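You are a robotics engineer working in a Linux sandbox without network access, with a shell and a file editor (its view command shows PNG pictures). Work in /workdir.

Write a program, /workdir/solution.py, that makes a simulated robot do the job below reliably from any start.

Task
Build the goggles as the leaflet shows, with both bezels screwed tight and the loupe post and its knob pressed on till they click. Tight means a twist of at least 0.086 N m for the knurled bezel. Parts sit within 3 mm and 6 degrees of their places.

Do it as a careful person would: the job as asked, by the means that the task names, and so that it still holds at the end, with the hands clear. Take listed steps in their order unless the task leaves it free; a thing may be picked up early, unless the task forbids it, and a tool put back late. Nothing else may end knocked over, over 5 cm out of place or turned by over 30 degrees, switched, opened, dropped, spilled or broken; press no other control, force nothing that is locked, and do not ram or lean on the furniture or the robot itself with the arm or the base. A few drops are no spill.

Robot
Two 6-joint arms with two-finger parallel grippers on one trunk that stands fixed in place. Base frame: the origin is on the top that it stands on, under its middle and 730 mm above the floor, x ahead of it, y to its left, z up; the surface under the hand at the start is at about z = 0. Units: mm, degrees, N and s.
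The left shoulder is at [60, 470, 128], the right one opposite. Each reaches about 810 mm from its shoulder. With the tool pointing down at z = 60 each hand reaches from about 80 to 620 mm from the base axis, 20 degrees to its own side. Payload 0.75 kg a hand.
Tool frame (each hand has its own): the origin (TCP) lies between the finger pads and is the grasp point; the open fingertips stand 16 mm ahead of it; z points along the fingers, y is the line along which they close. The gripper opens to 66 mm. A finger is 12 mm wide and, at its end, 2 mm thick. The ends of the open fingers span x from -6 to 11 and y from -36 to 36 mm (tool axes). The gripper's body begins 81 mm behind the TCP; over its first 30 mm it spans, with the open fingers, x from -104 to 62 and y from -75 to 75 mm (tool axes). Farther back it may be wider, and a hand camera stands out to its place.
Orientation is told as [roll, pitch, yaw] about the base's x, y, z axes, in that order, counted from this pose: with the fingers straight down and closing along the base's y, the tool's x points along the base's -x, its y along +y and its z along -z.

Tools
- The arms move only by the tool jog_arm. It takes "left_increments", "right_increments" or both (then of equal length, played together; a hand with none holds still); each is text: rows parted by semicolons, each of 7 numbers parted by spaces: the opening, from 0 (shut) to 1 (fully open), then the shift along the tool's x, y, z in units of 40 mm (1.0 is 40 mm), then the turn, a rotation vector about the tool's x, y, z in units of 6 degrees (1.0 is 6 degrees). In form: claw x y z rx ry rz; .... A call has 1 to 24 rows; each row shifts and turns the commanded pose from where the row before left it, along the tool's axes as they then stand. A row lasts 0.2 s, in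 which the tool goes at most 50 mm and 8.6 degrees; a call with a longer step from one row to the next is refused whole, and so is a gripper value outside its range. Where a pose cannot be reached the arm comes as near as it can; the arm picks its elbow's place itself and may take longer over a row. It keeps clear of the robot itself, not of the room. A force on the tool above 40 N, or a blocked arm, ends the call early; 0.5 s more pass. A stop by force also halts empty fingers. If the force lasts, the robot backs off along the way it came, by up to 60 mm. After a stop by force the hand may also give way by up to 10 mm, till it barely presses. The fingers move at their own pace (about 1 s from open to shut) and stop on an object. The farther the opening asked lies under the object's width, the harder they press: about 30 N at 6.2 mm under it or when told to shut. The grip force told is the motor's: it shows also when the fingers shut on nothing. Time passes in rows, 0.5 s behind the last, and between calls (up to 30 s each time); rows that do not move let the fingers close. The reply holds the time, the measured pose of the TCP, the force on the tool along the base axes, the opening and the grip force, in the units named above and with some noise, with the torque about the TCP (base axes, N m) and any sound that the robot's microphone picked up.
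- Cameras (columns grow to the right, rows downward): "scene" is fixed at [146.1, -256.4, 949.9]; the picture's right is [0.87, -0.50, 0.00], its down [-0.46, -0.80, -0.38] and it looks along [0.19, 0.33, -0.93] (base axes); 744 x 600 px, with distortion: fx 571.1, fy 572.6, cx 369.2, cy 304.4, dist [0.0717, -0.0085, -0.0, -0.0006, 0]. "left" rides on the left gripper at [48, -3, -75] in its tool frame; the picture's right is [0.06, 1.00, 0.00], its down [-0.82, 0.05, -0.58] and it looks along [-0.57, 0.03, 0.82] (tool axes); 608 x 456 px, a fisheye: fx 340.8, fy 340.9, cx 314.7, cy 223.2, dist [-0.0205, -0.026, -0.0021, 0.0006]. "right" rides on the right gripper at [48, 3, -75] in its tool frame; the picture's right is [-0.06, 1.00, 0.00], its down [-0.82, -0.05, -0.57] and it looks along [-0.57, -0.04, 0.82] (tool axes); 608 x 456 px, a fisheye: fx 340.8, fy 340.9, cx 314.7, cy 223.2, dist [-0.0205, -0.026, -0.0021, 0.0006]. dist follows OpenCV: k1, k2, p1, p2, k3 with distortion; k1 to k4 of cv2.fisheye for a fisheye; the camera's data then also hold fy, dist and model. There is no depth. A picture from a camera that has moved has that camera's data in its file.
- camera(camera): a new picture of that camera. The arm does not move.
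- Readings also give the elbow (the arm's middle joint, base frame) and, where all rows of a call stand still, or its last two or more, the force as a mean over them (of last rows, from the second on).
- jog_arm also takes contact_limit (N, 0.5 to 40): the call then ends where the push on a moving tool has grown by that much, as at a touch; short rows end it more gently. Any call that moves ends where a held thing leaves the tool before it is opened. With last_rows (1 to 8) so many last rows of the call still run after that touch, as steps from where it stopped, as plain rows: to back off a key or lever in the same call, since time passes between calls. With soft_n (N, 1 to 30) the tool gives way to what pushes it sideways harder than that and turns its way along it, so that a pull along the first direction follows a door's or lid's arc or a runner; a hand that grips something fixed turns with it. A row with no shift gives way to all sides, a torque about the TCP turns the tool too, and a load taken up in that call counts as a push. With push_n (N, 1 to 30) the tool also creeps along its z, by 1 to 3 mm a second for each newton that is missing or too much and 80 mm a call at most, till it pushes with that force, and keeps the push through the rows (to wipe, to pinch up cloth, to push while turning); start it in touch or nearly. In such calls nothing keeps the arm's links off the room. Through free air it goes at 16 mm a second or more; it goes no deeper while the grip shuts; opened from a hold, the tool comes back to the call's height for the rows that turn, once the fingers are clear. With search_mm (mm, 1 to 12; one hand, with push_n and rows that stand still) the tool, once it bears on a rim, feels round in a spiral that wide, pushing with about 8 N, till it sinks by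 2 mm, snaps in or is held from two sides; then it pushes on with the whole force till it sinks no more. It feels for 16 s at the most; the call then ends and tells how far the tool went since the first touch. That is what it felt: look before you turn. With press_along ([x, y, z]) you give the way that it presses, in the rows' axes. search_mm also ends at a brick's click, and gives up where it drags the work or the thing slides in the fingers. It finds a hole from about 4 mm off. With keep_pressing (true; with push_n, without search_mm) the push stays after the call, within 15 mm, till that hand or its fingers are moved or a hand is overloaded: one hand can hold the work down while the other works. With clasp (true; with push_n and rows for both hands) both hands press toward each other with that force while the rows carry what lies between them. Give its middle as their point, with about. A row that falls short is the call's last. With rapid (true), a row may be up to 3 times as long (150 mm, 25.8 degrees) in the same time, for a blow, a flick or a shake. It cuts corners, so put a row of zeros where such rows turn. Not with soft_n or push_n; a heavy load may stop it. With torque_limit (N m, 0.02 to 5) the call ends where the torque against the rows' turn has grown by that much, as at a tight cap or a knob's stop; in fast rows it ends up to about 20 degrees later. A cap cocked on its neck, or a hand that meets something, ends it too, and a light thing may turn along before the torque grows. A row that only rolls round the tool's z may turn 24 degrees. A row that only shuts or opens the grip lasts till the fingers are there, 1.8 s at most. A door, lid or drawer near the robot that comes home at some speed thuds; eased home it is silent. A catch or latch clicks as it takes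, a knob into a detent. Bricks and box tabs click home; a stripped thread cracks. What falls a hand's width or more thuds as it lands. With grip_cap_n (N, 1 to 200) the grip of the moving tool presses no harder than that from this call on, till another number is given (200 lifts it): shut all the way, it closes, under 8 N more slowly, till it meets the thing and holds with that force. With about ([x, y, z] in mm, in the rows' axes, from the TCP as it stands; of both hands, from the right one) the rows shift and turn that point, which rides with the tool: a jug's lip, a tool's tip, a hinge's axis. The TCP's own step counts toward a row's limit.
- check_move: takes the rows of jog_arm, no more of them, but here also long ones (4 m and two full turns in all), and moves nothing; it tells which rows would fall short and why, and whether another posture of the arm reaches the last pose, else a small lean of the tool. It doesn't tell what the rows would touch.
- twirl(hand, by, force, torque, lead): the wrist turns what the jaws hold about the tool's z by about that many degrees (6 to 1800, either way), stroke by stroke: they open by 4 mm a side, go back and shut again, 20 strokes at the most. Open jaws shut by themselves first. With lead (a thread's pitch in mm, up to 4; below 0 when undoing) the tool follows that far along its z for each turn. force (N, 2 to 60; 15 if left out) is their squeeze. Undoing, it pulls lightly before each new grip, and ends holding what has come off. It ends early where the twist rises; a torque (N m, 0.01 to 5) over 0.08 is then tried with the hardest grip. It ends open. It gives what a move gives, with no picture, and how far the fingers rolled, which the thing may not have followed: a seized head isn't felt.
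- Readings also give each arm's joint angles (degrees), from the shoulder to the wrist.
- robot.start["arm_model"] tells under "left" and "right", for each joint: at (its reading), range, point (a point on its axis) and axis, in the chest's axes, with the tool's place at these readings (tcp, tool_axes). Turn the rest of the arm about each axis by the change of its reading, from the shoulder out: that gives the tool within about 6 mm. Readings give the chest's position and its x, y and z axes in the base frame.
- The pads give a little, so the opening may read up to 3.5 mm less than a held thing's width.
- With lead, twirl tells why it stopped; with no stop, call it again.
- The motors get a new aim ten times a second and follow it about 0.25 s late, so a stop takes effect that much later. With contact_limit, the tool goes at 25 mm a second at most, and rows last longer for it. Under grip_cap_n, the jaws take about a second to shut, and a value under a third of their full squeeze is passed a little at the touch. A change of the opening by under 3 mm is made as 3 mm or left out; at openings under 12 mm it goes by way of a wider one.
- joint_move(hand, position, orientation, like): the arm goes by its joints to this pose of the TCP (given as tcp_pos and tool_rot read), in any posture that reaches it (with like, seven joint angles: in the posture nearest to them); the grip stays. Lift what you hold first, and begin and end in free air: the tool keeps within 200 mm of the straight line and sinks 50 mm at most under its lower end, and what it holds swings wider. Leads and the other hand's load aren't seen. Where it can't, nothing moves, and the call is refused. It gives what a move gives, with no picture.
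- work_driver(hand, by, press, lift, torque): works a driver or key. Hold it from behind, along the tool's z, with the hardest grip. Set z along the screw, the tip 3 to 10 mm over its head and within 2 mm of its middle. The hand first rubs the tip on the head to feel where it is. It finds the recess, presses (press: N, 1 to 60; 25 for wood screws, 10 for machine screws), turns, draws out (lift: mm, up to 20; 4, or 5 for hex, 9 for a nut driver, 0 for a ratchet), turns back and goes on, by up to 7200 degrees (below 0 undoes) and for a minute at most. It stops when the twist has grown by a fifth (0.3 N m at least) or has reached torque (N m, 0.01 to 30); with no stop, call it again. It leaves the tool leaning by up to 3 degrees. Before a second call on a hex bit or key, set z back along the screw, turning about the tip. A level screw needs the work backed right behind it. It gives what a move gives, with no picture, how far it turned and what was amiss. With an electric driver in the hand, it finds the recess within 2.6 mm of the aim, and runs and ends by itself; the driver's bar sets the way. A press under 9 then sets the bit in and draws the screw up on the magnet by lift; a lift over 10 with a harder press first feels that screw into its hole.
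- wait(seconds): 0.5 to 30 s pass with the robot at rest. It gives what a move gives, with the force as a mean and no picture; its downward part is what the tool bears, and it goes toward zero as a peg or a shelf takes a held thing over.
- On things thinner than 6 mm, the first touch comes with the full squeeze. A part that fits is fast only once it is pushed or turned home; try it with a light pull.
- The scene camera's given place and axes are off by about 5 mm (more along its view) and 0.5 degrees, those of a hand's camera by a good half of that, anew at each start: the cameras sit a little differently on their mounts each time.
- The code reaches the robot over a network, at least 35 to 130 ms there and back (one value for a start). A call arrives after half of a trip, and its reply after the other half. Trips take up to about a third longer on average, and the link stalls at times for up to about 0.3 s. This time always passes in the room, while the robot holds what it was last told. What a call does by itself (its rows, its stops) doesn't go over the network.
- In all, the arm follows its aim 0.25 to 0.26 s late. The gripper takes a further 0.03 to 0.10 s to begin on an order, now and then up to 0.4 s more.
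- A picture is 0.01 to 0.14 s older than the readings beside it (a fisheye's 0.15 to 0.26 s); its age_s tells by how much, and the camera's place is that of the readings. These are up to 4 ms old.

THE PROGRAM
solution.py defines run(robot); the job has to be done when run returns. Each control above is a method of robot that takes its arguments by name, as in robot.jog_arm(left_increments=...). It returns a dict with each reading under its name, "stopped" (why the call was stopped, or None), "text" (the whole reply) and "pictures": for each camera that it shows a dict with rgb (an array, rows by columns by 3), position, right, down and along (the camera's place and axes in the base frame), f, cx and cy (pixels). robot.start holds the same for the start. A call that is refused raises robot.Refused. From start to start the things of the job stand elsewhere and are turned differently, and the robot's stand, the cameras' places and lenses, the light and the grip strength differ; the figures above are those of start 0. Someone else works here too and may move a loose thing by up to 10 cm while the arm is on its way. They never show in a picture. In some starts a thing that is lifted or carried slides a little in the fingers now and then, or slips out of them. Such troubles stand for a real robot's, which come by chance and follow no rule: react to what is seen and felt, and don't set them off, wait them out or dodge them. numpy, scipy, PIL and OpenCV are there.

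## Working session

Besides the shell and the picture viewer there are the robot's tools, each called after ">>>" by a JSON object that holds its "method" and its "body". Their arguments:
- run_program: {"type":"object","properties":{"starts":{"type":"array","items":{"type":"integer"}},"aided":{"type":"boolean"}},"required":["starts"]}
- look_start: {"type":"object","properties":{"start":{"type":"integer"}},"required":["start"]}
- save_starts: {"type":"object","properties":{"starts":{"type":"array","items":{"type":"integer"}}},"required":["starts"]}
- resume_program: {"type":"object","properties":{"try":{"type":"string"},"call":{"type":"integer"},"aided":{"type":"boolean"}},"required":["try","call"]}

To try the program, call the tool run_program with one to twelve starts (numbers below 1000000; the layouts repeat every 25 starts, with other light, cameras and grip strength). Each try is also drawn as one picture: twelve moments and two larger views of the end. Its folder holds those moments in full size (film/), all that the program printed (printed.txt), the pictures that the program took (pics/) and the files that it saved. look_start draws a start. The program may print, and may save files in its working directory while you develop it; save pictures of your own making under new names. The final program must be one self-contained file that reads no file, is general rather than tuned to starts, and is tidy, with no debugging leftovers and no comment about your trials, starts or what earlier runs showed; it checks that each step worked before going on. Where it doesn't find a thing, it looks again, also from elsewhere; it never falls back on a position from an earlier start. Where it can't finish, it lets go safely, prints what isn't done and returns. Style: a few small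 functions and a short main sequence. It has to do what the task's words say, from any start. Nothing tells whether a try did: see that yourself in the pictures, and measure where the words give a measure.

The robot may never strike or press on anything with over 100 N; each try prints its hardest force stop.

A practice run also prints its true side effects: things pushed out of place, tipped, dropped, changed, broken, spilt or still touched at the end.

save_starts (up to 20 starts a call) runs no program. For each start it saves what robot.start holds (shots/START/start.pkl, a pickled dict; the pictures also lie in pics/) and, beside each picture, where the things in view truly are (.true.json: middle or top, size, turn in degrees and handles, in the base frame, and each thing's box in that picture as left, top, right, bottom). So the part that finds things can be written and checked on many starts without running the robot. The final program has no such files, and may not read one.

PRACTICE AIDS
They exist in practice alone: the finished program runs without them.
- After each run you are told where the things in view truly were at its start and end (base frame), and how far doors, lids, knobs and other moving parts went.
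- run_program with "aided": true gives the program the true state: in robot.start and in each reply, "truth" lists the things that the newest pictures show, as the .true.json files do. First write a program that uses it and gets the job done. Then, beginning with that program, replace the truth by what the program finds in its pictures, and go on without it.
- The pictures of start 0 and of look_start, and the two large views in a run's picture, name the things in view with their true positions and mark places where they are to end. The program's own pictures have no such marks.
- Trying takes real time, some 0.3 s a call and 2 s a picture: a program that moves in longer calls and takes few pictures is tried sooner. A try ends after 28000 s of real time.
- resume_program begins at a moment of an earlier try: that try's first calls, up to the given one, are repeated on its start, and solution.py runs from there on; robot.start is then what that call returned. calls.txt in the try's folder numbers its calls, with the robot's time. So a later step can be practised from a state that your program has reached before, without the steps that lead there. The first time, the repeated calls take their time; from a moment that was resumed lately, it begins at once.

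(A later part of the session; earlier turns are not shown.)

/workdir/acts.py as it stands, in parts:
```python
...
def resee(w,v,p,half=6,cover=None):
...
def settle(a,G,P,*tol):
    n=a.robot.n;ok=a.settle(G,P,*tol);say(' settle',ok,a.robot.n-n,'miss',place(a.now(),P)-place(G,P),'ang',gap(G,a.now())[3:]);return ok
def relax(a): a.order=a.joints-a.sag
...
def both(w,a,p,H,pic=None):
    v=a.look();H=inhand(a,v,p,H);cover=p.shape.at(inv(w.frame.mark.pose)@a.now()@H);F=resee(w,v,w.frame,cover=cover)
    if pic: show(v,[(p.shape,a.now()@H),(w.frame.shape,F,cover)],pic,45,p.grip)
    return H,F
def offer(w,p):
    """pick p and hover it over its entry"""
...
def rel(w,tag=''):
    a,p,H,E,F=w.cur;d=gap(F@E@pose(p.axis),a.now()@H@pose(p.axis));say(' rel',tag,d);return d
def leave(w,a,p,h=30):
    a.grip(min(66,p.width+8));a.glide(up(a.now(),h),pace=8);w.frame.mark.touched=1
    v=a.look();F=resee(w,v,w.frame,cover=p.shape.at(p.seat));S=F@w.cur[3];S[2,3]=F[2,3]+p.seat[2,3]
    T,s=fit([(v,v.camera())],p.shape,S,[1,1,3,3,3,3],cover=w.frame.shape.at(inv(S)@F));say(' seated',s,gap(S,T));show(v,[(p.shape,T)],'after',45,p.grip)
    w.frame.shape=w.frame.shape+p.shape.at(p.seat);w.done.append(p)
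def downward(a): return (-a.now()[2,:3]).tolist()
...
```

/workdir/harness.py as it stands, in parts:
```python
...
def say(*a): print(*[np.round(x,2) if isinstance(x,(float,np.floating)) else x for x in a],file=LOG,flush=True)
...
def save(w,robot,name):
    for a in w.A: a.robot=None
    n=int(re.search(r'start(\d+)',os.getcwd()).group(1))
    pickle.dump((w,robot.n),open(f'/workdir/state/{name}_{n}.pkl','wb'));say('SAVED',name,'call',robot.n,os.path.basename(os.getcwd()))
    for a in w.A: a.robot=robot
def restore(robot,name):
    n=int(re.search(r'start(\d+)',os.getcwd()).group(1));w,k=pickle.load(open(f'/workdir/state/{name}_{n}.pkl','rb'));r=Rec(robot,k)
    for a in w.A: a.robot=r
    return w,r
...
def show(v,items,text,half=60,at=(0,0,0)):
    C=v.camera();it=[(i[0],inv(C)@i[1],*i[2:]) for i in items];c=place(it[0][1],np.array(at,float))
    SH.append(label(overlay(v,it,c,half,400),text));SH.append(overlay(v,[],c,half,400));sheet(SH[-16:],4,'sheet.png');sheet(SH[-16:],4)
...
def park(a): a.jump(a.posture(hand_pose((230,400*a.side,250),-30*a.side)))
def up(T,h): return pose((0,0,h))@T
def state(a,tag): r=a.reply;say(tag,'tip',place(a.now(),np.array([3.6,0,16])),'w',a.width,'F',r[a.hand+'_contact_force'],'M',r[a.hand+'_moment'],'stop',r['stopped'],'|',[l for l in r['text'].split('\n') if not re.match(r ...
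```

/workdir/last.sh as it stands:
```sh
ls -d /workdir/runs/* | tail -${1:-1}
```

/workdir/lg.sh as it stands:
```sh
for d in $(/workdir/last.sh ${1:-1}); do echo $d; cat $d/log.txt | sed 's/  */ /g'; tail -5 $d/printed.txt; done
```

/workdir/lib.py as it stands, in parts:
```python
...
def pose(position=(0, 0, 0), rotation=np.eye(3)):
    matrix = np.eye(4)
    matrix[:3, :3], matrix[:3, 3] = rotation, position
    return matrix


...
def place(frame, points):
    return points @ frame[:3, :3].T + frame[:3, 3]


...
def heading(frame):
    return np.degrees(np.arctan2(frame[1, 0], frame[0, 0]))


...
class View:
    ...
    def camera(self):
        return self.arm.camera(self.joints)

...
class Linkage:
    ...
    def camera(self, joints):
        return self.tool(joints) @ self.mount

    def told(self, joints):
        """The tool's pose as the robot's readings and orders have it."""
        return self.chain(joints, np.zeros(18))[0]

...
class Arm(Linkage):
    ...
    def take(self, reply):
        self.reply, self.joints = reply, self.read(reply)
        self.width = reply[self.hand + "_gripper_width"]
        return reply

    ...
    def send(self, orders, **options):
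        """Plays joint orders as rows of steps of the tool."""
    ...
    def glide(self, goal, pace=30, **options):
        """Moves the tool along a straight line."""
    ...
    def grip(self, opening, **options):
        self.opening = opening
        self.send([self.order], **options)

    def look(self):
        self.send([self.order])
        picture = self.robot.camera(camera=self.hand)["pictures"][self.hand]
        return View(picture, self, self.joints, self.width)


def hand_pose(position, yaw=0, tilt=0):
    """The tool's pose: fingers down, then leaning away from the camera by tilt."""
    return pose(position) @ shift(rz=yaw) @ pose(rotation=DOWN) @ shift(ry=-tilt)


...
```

View /workdir/pics/m.png

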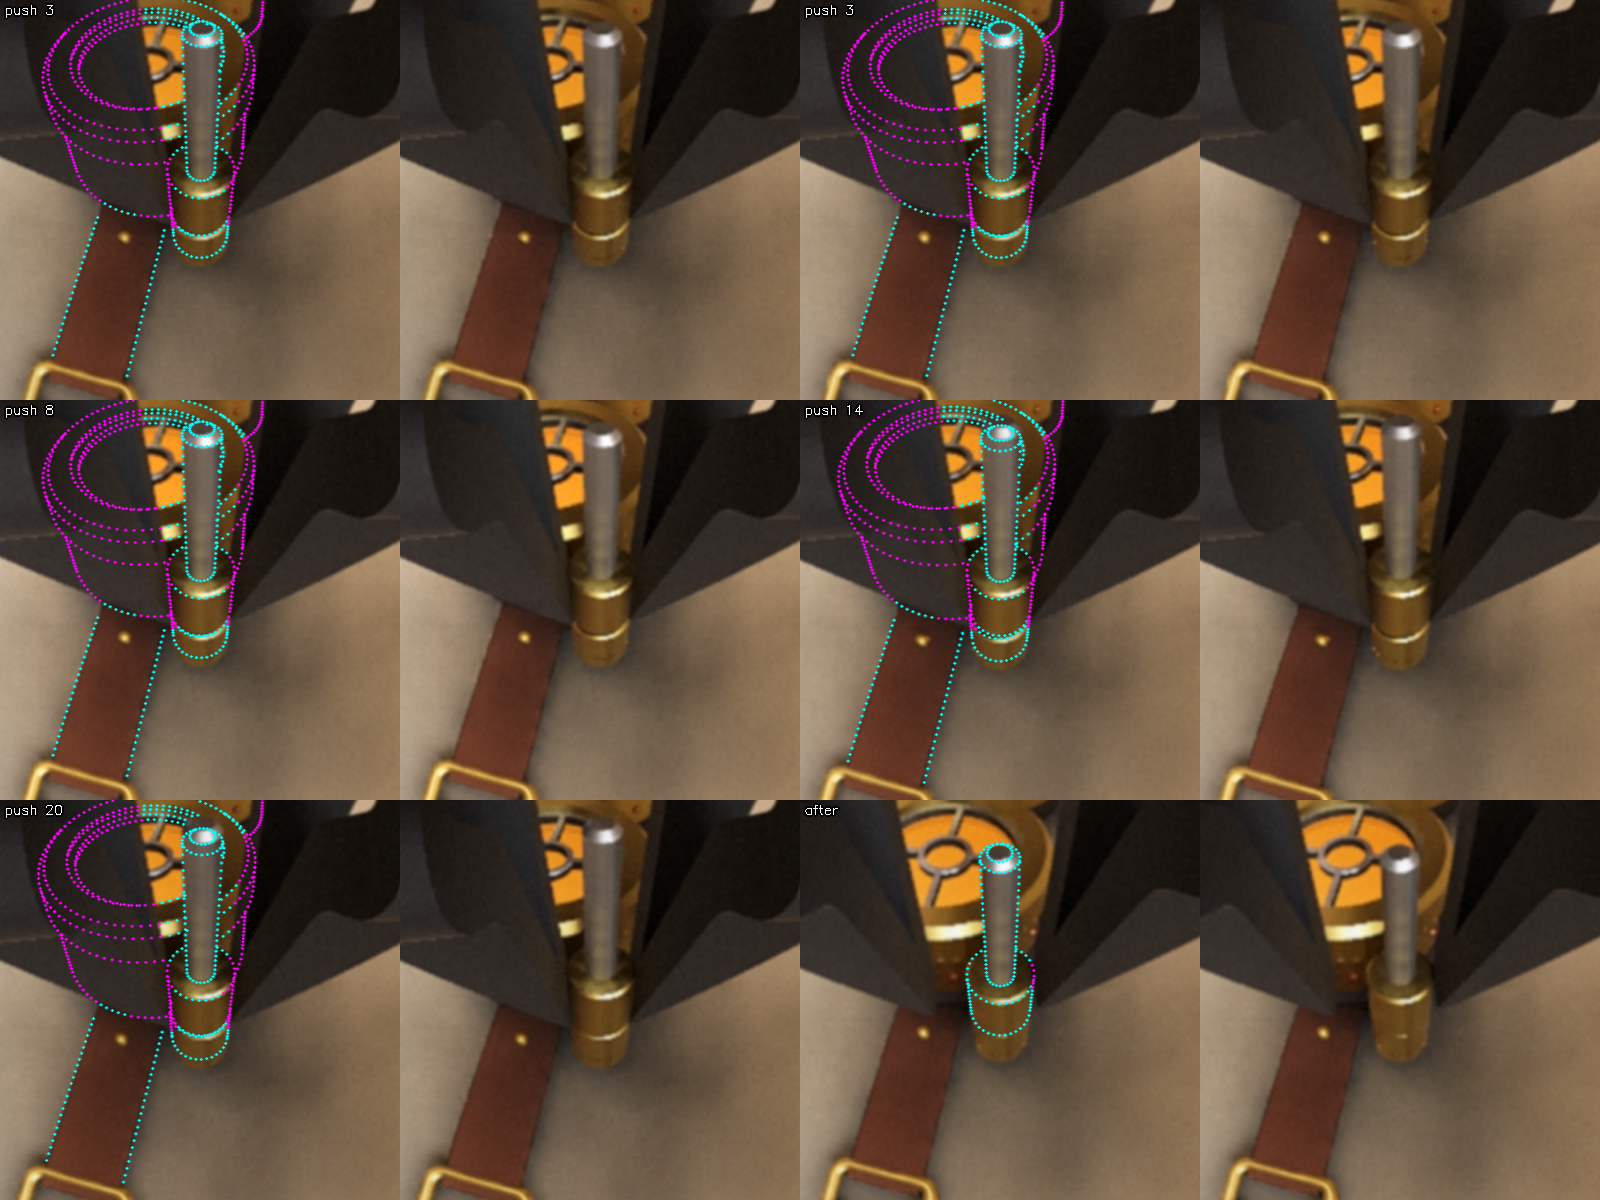

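```bash
cd /workdir
cat > solution.py <<'E'
import sys; sys.path.insert(0,'/workdir')
from acts import *
def run(robot):
    w,r=restore(robot,'posted')
    for k in (7,8,9):
        p=w.parts[k];p.seat=up(p.seat,-1.4);p.entry=76
        a,p,H,E,F=offer(w,p);rel(w);save(w,r,'over%d'%k)
        for n in (3,3) if k<9 else (3,10,15,20,25):
            a.send([a.order]*12,push_n=n,press_along=downward(a));state(a,'push %d'%n);rel(w)
            H,F=both(w,a,p,H,'push %d'%n);w.cur=a,p,H,E,F;rel(w)
            if a.reply.get('heard'): break
        relax(a);leave(w,a,p,45)
    save(w,r,'end');park(a)
E
```

```text
(no output)
```

>>> {"method": "resume_program", "body": {"try": "026_start2", "call": 446}}

```text
start 2: the program ran to its end; ended at 611 s after 129 calls; force stops 0; side effects: none; picture: runs/027_start2/film.png
truly, at the start (base frame, mm): goggle frame middle [325.0, 50.0, 27.0], turned -90.0 degrees; green lens middle [350.0, -165.0, 21.0], turned -90.0 degrees; orange lens middle [415.0, 220.0, 21.0], turned -90.0 degrees; copper cog fret middle [415.0, -110.0, 21.0], turned -90.0 degrees; silver cross fret middle [350.0, 265.0, 21.0], turned -90.0 degrees; large loupe middle [455.0, 37.0, 15.0], turned -4.0 degrees; small loupe middle [479.0, -111.0, 15.0], turned -110.0 degrees; knurled bezel middle [275.0, 225.0, 15.0], turned -90.0 degrees; knurled bezel middle [241.0, -208.0, 15.0], turned -128.0 degrees; loupe post middle [440.0, -35.0, 40.0], turned -90.0 degrees; copper knob middle [485.0, -177.0, 17.0], turned -17.0 degrees; beige project board middle [370.0, 50.0, 10.0], turned -90.0 degrees; goggles leaflet middle [640.0, 50.0, 133.0], turned -90.0 degrees
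truly, at the end (base frame, mm): goggle frame middle [323.0, 52.0, 27.0], turned -89.0 degrees; green lens middle [323.0, 90.0, 41.0], turned -74.0 degrees; orange lens middle [324.0, 13.0, 41.0], turned -117.0 degrees; copper cog fret middle [323.0, 91.0, 44.0], turned -98.0 degrees; silver cross fret middle [324.0, 13.0, 44.0], turned -89.0 degrees; large loupe middle [335.0, 0.0, 56.0], turned -67.0 degrees; small loupe middle [364.0, -9.0, 69.0], turned -139.0 degrees; knurled bezel middle [323.0, 91.0, 43.0], turned -103.0 degrees; knurled bezel middle [323.0, 13.0, 43.0], turned -146.0 degrees; loupe post middle [346.0, -25.0, 54.0], turned -31.0 degrees; copper knob middle [346.0, -25.0, 83.0], turned -31.0 degrees
```

```bash
cd /workdir; ./lg.sh | cut -c1-170
```

```text
/workdir/runs/027_start2
== large loupe left 6.47 tilt 14.0 yaw 282.82
 see large loupe score 0.73 moved [ 0.71 -0.12 -0.65 -0.29 0.46 0.38] at [438.93 37.57 8.48]
 settle True 4 miss [ 0.41 0.81 -1.89] ang [-0.42 0.32 -0.02]
 see large loupe score 0.67 moved [ 0.75 0.16 -0.26 -0.05 0.74 0.28] at [439.18 37.72 8.42]
 settle True 2 miss [-0.42 -0.44 -0.92] ang [ 0.05 -0.09 0.03]
 shut 12.5 33.5
 lifted tip [483.85 35.54 29.88] w 12.5 F [0.7, -0.5, -3.0] M [-0.14, -0.08, 0.0] stop None | []
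 inhand 0.63 [-0.27 0.69 1.28 -1.14 1.22 -0.71] [ 5.8 0.12 14.55]
 inhand 0.66 [-0.06 -0.04 -0.11 -0.24 -0.21 -0.05] [ 5.84 0.04 14.48]
 see frame score 0.51 moved [ 0.37 -0.24 -1.64 -0.21 0.12 -0.19] at [321.95 12.79 8.7 ]
 settle True 4 miss [-0.15 -0.25 -0.98] ang [ 0.31 0.3 -0.14]
 inhand 0.65 [-0.1 0.04 0.26 0.11 0.32 -0.23] [ 5.88 -0.11 14.46]
 see frame score 0.49 moved [-0.35 -0.58 0.01 0.14 0.39 0.34] at [321.89 12.45 9.11]
 settle True 3 miss [-0.14 -0.37 0.15] ang [ 0.19 0.33 -0.1 ]
 rel [ 0.26 -0.3 2.15 -0.13 0.37 0.05]
SAVED over7 call 481 027_start2
push 3 tip [344.24 -28.99 68.61] w 12.5 F [0.8, -2.1, 2.2] M [0.17, 0.06, 0.02] stop None | []
 rel [ 0.38 0.5 -18.49 -0.07 -0.06 -0.09]
 inhand 0.57 [-0.06 0.05 0.2 0.66 0.61 0.02] [ 5.99 -0.1 14.71]
 see frame score 0.49 moved [ 1.23 -0.75 -1.34 -0.85 -0.46 -0.07] at [322.76 12.6 8.29]
 rel [ 0.34 -0.09 -18.4 0.29 0.86 -0.16]
push 3 tip [344.04 -29.24 53.16] w 12.5 F [0.8, -1.0, 8.5] M [0.25, 0.06, 0.03] stop None | []
 rel [ 0.43 -0.36 -33.63 0.25 0.78 -0.33]
 inhand 0.55 [-0.17 -0.11 0.92 -0.06 1.52 0.19] [ 6.17 -0.09 14.92]
 see frame score 0.51 moved [ 0.46 0.35 -0.41 -0.38 -0.35 0.12] at [322.47 12.29 8.22]
 rel [ 0.11 -0.08 -33.67 0.33 2.11 -0.19]
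 see frame score 0.52 moved [ 0.36 0.13 -0.25 -0.09 -0.17 0.11] at [322.63 12.73 8.59]
 seated 0.65 [ 1.18 0.29 -1.81 -0.55 -4.66 -0.73]
== small loupe right 2.48 tilt 0.0 yaw 43.02
 see small loupe score 0.74 moved [-0.1 -0.35 0.66 0.09 0.63 0.31] at [485.95 -92.73 9.61]
 settle True 0 miss [0.04 0.91 1.61] ang [0.09 0.13 0.05]
 see small loupe score 0.69 moved [-0.03 -0.17 0.53 0.3 0.57 0.18] at [485.94 -92.81 9.66]
 settle True 0 miss [0.22 0.21 0.48] ang [-0.01 0.16 0.04]
 shut 12.8 32.8
 lifted tip [ 469.5 -135.77 33.49] w 12.8 F [0.9, 0.8, -3.5] M [0.12, -0.11, -0.04] stop None | []
 inhand 0.59 [-0.29 -0.29 -0.1 0.3 0.93 0.58] [ 2.55 -0.14 15.37]
 inhand 0.53 [-0.36 0.1 -0.37 -0.13 0.03 -0.51] [ 2.19 0.15 15.76]
 see frame score 0.58 moved [-0.26 -0.74 -0.12 0.07 0.31 0.49] at [322.45 12.15 8.9 ]
 settle True 0 miss [-0.39 -0.55 -0.56] ang [0.13 0.4 0.28]
 inhand 0.54 [-0.16 0.03 -0.2 -0.5 -0.37 -0.2 ] [ 2.01 0.24 15.67]
 see frame score 0.56 moved [-0. -0.42 0.84 -0.13 0.12 0.16] at [322.61 12.17 9.28]
 settle True 7 miss [0.16 0.01 0.95] ang [-0.43 0.74 -0.06]
 rel [-0.11 0.1 2.95 -0.43 -0.74 0.05]
SAVED over8 call 520 027_start2
push 3 tip [342.69 -26.63 75.29] w 12.8 F [-0.1, -1.3, 2.3] M [-0.19, 0.08, 0.01] stop None | []
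 rel [ -0.73 -0.85 -12.68 -0.63 -0.44 0.06]
 inhand 0.58 [ 0.07 -0.08 0.11 2.61 0.08 0.34] [ 2.08 0.19 15.62]
 see frame score 0.53 moved [-0.32 -0.09 0.1 -0.11 -0.01 0.12] at [322.23 12.25 9.14]
 rel [ -0.86 -0.26 -12.75 1.9 -0.37 0.35]
push 3 tip [343.35 -26.57 65.08] w 12.8 F [-0.7, -1.5, 7.6] M [-0.08, 0.02, 0.03] stop None | []
 rel [ -1.39 0.14 -22.76 1.89 -0.37 0.4 ]
 inhand 0.54 [ 0.31 0.03 0.31 -0.49 0.43 0.02] [ 2.41 0.12 15.64]
 see frame score 0.5 moved [ 0.17 0.59 -0.34 0.37 -0.18 0.29] at [322.62 12.76 8.76]
 rel [ -0.64 0.14 -22.23 1.52 -0.28 0.26]
 see frame score 0.56 moved [ 0.15 -0.02 -0.31 0.11 -0.16 -0.08] at [322.64 12.21 8.82]
 seated 0.65 [ 0.73 -1.12 0.05 1.07 -2.91 1.65]
== knob right 0.08 tilt 0.0 yaw 58.36
 see knob score 0.6 moved [ 0.07 0.16 0.71 -0.14 0. -0. ] at [ 484.97 -176.94 9.3 ]
 settle True 0 miss [0.14 0.01 1.42] ang [-0.24 0.31 -0.17]
 see knob score 0.62 moved [-0.33 -0.41 1.39 -0.23 0.17 0. ] at [ 484.66 -177.26 9.75]
 settle True 1 miss [0.38 0.61 0.73] ang [-0.14 0.15 -0.29]
 shut 14.9 33.1
 lifted tip [ 483.88 -177.4 36.76] w 14.9 F [0.8, 1.9, -3.0] M [0.08, -0.07, -0.03] stop None | []
 inhand 0.49 [-0.06 0.29 0.07 0.09 1.22 0. ] [ 3.43 0.15 16.17]
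 inhand 0.44 [ 0.2 -0.09 -0.13 -1.44 -0.54 -0. ] [ 3.37 -0.01 16.31]
 see frame score 0.53 moved [-0.1 -0.08 -0.44 -0.33 0.23 0.09] at [322.59 12.24 8.67]
 settle True 0 miss [-0.21 0.21 0.4 ] ang [ 0.15 0.26 -0.08]
 inhand 0.43 [-0.08 -0.27 0.07 -1.34 0.36 0. ] [ 3.58 -0.06 16.23]
 see frame score 0.53 moved [-0.26 -0.08 -0.39 -0.37 0.54 0.26] at [322.5 12.21 8.69]
 settle True 4 miss [ 0.2 -0.25 0.16] ang [0.58 0.85 0.09]
 rel [ 0.2 -0.25 2.16 -1.02 -0.07 -0.11]
SAVED over9 call 555 027_start2
push 3 tip [343.69 -25.64 88.06] w 14.7 F [2.4, 3.3, 6.5] M [-0.23, 0.05, 0.0] stop None | []
 rel [-0.12 0.51 0.62 -0.58 -0.11 -0.17]
 inhand 0.39 [-0. 0.05 -0.13 -0.49 0.31 0. ] [ 3.51 -0.04 16.36]
 see frame score 0.52 moved [ 0.04 -0.1 -0.17 -0.28 0.08 0.09] at [322.59 12.26 8.74]
 rel [-0.06 0.61 0.42 -1.04 0.28 -0.21]
push 10 tip [345.37 -24.51 83.09] w 14.6 F [1.1, -0.5, 12.8] M [-0.2, 0.11, 0.01] stop None | []
 rel [ 1.61 1.81 -4.54 -0.14 -0.16 -0.23]
 inhand 0.29 [-0.27 -0.98 -0.18 0.25 0.03 -0.01] [ 4.51 -0.29 16.48]
 see frame score 0.52 moved [-0.16 0.95 -0.68 -0.02 0.37 0.38] at [322.71 12.87 8.33]
 rel [ 1.23 0.28 -4.28 0.14 -0.2 -0.25]
push 15 tip [347.15 -24.1 82.66] w 14.6 F [-0.3, -2.4, 14.7] M [-0.2, 0.14, 0.01] stop None | []
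 rel [ 2.93 0.67 -4.73 0.82 -0.62 -0.31]
 inhand 0.26 [-0.38 -0.17 0.16 -0.07 0.58 -0. ] [ 4.83 -0.07 16.31]
 see frame score 0.46 moved [ 0.57 0.48 -0.78 -0.32 0.74 0.76] at [322.88 12.89 8.56]
 rel [ 1.69 0.45 -4.7 0.55 -0.22 -1.2 ]
push 20 tip [347.64 -21.68 68.83] w 14.4 F [0.2, 0.5, 18.0] M [-0.21, 0.03, 0.02] stop None | ['heard: snap']
 rel [ 2.18 2.8 -18.46 1.23 -0.64 -1.08]
 inhand 0.22 [ 0.86 1.53 -0.04 1.54 -0.01 -0. ] [ 3.14 -0.09 16.45]
 see frame score 0.44 moved [ 1.1 -0.31 0.67 0.1 -0.63 0.74] at [323.7 12.12 9.29]
 rel [ 3.14 5.09 -20.07 2.79 0.21 -0.98]
push 25 tip [348.97 -20.75 63.19] w 12.5 F [-1.7, -4.1, 26.4] M [-0.28, 0.19, -0.03] stop None | []
 rel [ 4.44 6.07 -25.21 3.39 -0.17 -1.02]
 inhand 0.11 [ 0.87 -0.56 0.34 -1.69 -0.36 0.01] [ 3.13 -1.07 16.12]
 see frame score 0.39 moved [0.5 0.83 0.1 0.29 0.5 1.6 ] at [323.12 13.28 8.71]
 rel [ 4.46 4.19 -23.68 1.5 -1.65 -1.87]
 see frame score 0.43 moved [ 0.34 0.06 0.61 -0.16 0.33 0.66] at [322.95 12.51 9.22]
 seated 0.45 [-0.11 0.1 2.42 -2.6 1.94 0. ]
SAVED end call 574 027_start2
```

View /workdir/pics/m.png

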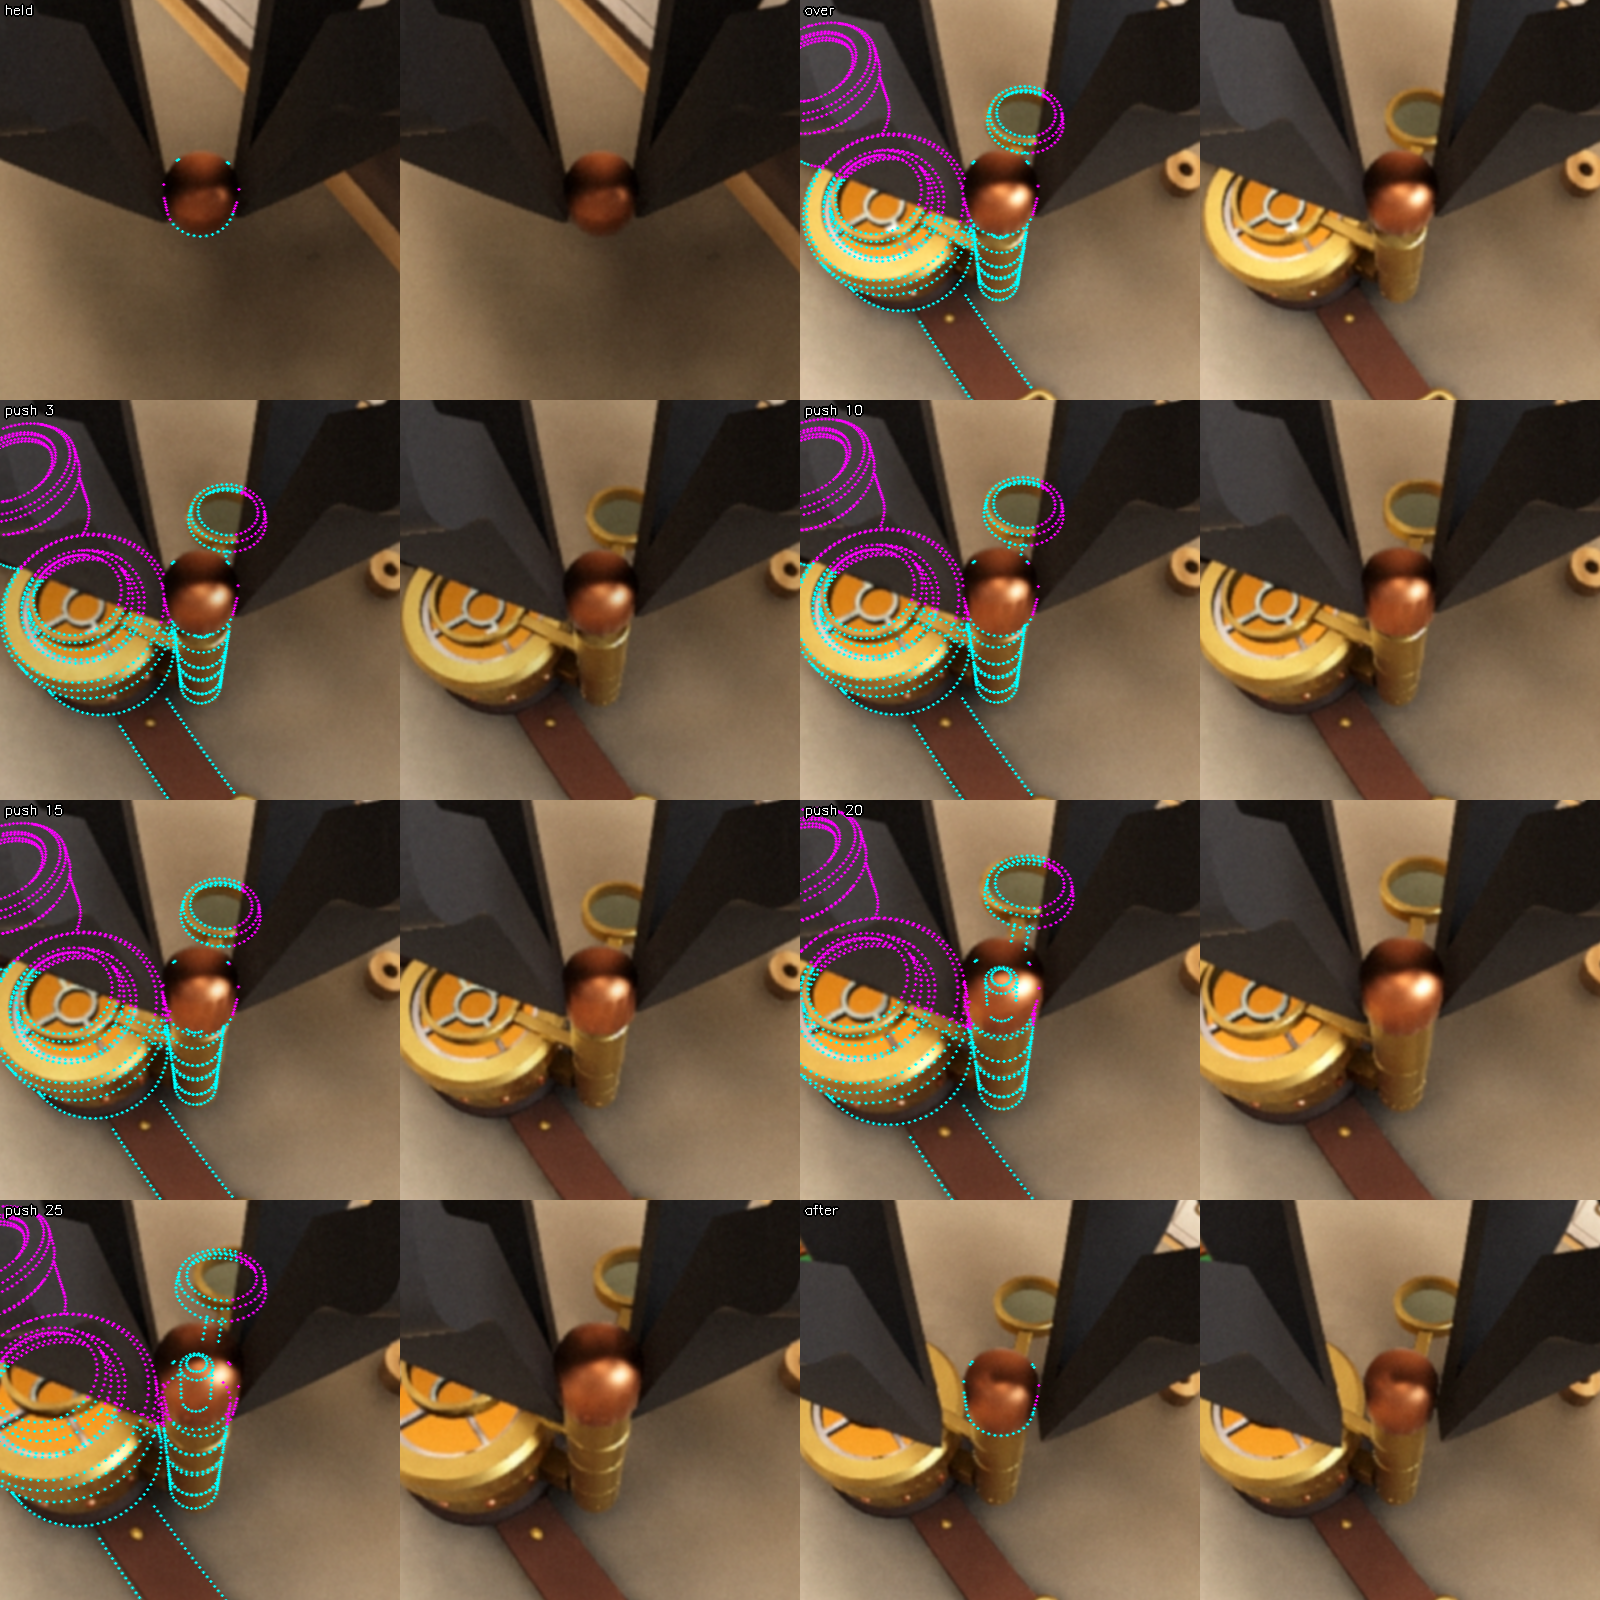

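```bash
cd /workdir
cat >> acts.py <<'E'
def unload(a):
    a.order=a.joints-a.sag;goal=a.told(a.order);angles=Rotation.from_matrix(goal[:3,:3]@DOWN).as_euler("xyz",degrees=True)
    a.take(a.robot.joint_move(hand=a.hand,position=goal[:3,3].tolist(),orientation=angles.tolist(),like=np.insert(a.order,2,0).tolist()))
E
cat > solution.py <<'E'
import sys; sys.path.insert(0,'/workdir')
from acts import *
def run(robot):
    w,r=restore(robot,'over9');a,p,H,E,F=w.cur
    for n in (2,3,5,8):
        a.send([a.order]*8,push_n=n,press_along=downward(a));state(a,'push %d'%n);rel(w)
    a.send([a.order]*4);state(a,'rest');unload(a);state(a,'unloaded');rel(w)
    a.grip(26);state(a,'open');a.glide(up(a.now(),25),pace=8);state(a,'up');v=a.look();F=resee(w,v,w.frame)
    T,s=fit([(v,v.camera())],p.shape,F@up(p.seat,4),[.3,.3,3,.1,.1,.1]);say(s,gap(F@p.seat,T));show(v,[(p.shape,T)],'set',30)
    a.grip(0);P=np.array([3.6,0,16]);G=hand_pose(place(T,np.array([0,0,15])),heading(a.now())+180)@pose(-P)
    settle(a,up(G,3),P,.6,2,3);w.G=G;w.T=T;save(w,r,'knobtop')
    for n in (4,8,12,15,18,21,24):
        a.send([a.order]*8,push_n=n,press_along=downward(a));state(a,'push %d'%n);say(place(a.now(),P)-place(G,P),gap(G,a.now())[3:])
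        if a.reply.get('heard'): break
    v=a.look();show(v,[(w.frame.shape,F)],'pressed',60,(22,-38,60));unload(a);state(a,'unloaded');a.glide(up(a.now(),25),pace=8);a.grip(66);v=a.look();F=resee(w,v,w.frame)
    T,s=fit([(v,v.camera())],p.shape,F@up(p.seat,2),[.3,.3,3,.1,.1,.1]);say(s,gap(F@p.seat,T));show(v,[(p.shape,T)],'set',30)
E
```

```text
(no output)
```

>>> {"method": "resume_program", "body": {"try": "027_start2", "call": 555}}

```text
start 2: the program ran to its end; ended at 620 s after 30 calls; force stops 0; side effects: none; picture: runs/028_start2/film.png
truly, at the start (base frame, mm): goggle frame middle [325.0, 50.0, 27.0], turned -90.0 degrees; green lens middle [350.0, -165.0, 21.0], turned -90.0 degrees; orange lens middle [415.0, 220.0, 21.0], turned -90.0 degrees; copper cog fret middle [415.0, -110.0, 21.0], turned -90.0 degrees; silver cross fret middle [350.0, 265.0, 21.0], turned -90.0 degrees; large loupe middle [455.0, 37.0, 15.0], turned -4.0 degrees; small loupe middle [479.0, -111.0, 15.0], turned -110.0 degrees; knurled bezel middle [275.0, 225.0, 15.0], turned -90.0 degrees; knurled bezel middle [241.0, -208.0, 15.0], turned -128.0 degrees; loupe post middle [440.0, -35.0, 40.0], turned -90.0 degrees; copper knob middle [485.0, -177.0, 17.0], turned -17.0 degrees; beige project board middle [370.0, 50.0, 10.0], turned -90.0 degrees; goggles leaflet middle [640.0, 50.0, 133.0], turned -90.0 degrees
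truly, at the end (base frame, mm): goggle frame middle [322.0, 51.0, 27.0], turned -89.0 degrees; green lens middle [322.0, 90.0, 41.0], turned -74.0 degrees; orange lens middle [323.0, 12.0, 41.0], turned -117.0 degrees; copper cog fret middle [322.0, 90.0, 44.0], turned -98.0 degrees; silver cross fret middle [323.0, 12.0, 44.0], turned -88.0 degrees; large loupe middle [333.0, -2.0, 56.0], turned -61.0 degrees; small loupe middle [479.0, -112.0, 15.0], turned -108.0 degrees; knurled bezel middle [322.0, 90.0, 43.0], turned -102.0 degrees; knurled bezel middle [323.0, 12.0, 43.0], turned -146.0 degrees; loupe post middle [346.0, -26.0, 54.0], turned -30.0 degrees; copper knob middle [346.0, -26.0, 83.0], turned -20.0 degrees; beige project board middle [370.0, 50.0, 10.0], turned -90.0 degrees; goggles leaflet middle [640.0, 50.0, 133.0], turned -90.0 degrees
```

```bash
cd /workdir; ./lg.sh | cut -c1-170; python -c "
import cv2;im=cv2.imread('/workdir/pics/m.png');cv2.imwrite('/workdir/pics/m.png',cv2.resize(im,None,fx=.75,fy=.75))"
```

```text
/workdir/runs/028_start2
push 2 tip [344.65 -25.56 87.2 ] w 14.9 F [4.6, 5.2, 3.9] M [-0.16, 0.12, 0.02] stop None | []
 rel [ 0.85 0.61 -0.25 -0.73 -0.37 -0.38]
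push 3 tip [344.67 -25.63 87.09] w 14.9 F [4.6, 5.2, 5.5] M [-0.17, 0.09, 0.04] stop None | []
 rel [ 0.87 0.54 -0.35 -0.64 -0.42 -0.38]
push 5 tip [344.81 -25.95 85.37] w 14.9 F [1.5, 0.7, 1.6] M [-0.17, 0.02, 0.0] stop None | []
 rel [ 1.04 0.24 -2.07 -0.4 -0.58 -0.05]
push 8 tip [346.13 -25.55 80.32] w 14.9 F [-0.6, -1.4, 7.7] M [-0.05, -0.01, 0.01] stop None | []
 rel [ 2.38 0.72 -7.11 0.16 -0.8 -0.09]
rest tip [345.8 -25.44 80.31] w 14.9 F [0.3, -0.4, 6.9] M [-0.09, -0.05, -0.02] stop None | []
unloaded tip [345.57 -25.43 80.4 ] w 14.9 F [-2.1, -1.9, 2.0] M [0.05, -0.1, -0.01] stop None | []
 rel [ 1.81 0.84 -7.03 0.27 -0.64 -0.18]
open tip [345.9 -25.54 80.51] w 25.9 F [0.7, -0.7, -0.3] M [0.0, 0.06, -0.02] stop None | []
up tip [346.11 -25.16 106.43] w 25.9 F [0.8, 0.6, -2.3] M [0.11, -0.06, 0.02] stop None | []
 see frame score 0.41 moved [ 1.53 0.02 -0.65 -0.23 -0.3 0.91] at [324.09 12.23 8.13]
0.4 [-0.06 0.11 4.32 0. 0.01 0. ]
 settle True 8 miss [-0.28 0.19 1.1 ] ang [-0.08 -3.16 -0.19]
SAVED knobtop call 574 028_start2
push 4 tip [345.85 -24.03 92.19] w 0.0 F [3.3, 4.2, 4.7] M [-0.2, 0.13, -0.01] stop None | []
[ 0.61 1.56 -0.74] [-0.05 -4.06 -0.26]
push 8 tip [346.21 -23.6 92.17] w 0.0 F [1.1, 1.8, 8.6] M [-0.24, 0.12, 0.0] stop None | []
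[ 0.97 1.99 -0.76] [-0.04 -4.55 -0.28]
push 12 tip [346.38 -23.03 92.05] w 0.0 F [0.8, 0.8, 12.6] M [-0.25, 0.14, 0.02] stop None | []
[ 1.14 2.55 -0.88] [-0.01 -5.16 -0.22]
push 15 tip [346.74 -22.39 91.13] w 0.0 F [-1.0, -1.5, 12.6] M [-0.26, 0.17, 0.02] stop None | ['heard: snap']
[ 1.49 3.19 -1.8 ] [-0. -5.65 -0.34]
unloaded tip [346.74 -22.49 91.23] w 0.0 F [1.3, 1.4, 2.5] M [-0.13, 0.0, 0.01] stop None | []
 see frame score 0.5 moved [ 0.91 -0.54 0.33 -0.11 -0.48 2.04] at [323.09 11.87 9.09]
0.43 [ 0.05 0.25 2.16 0.01 0.01 -0. ]
```

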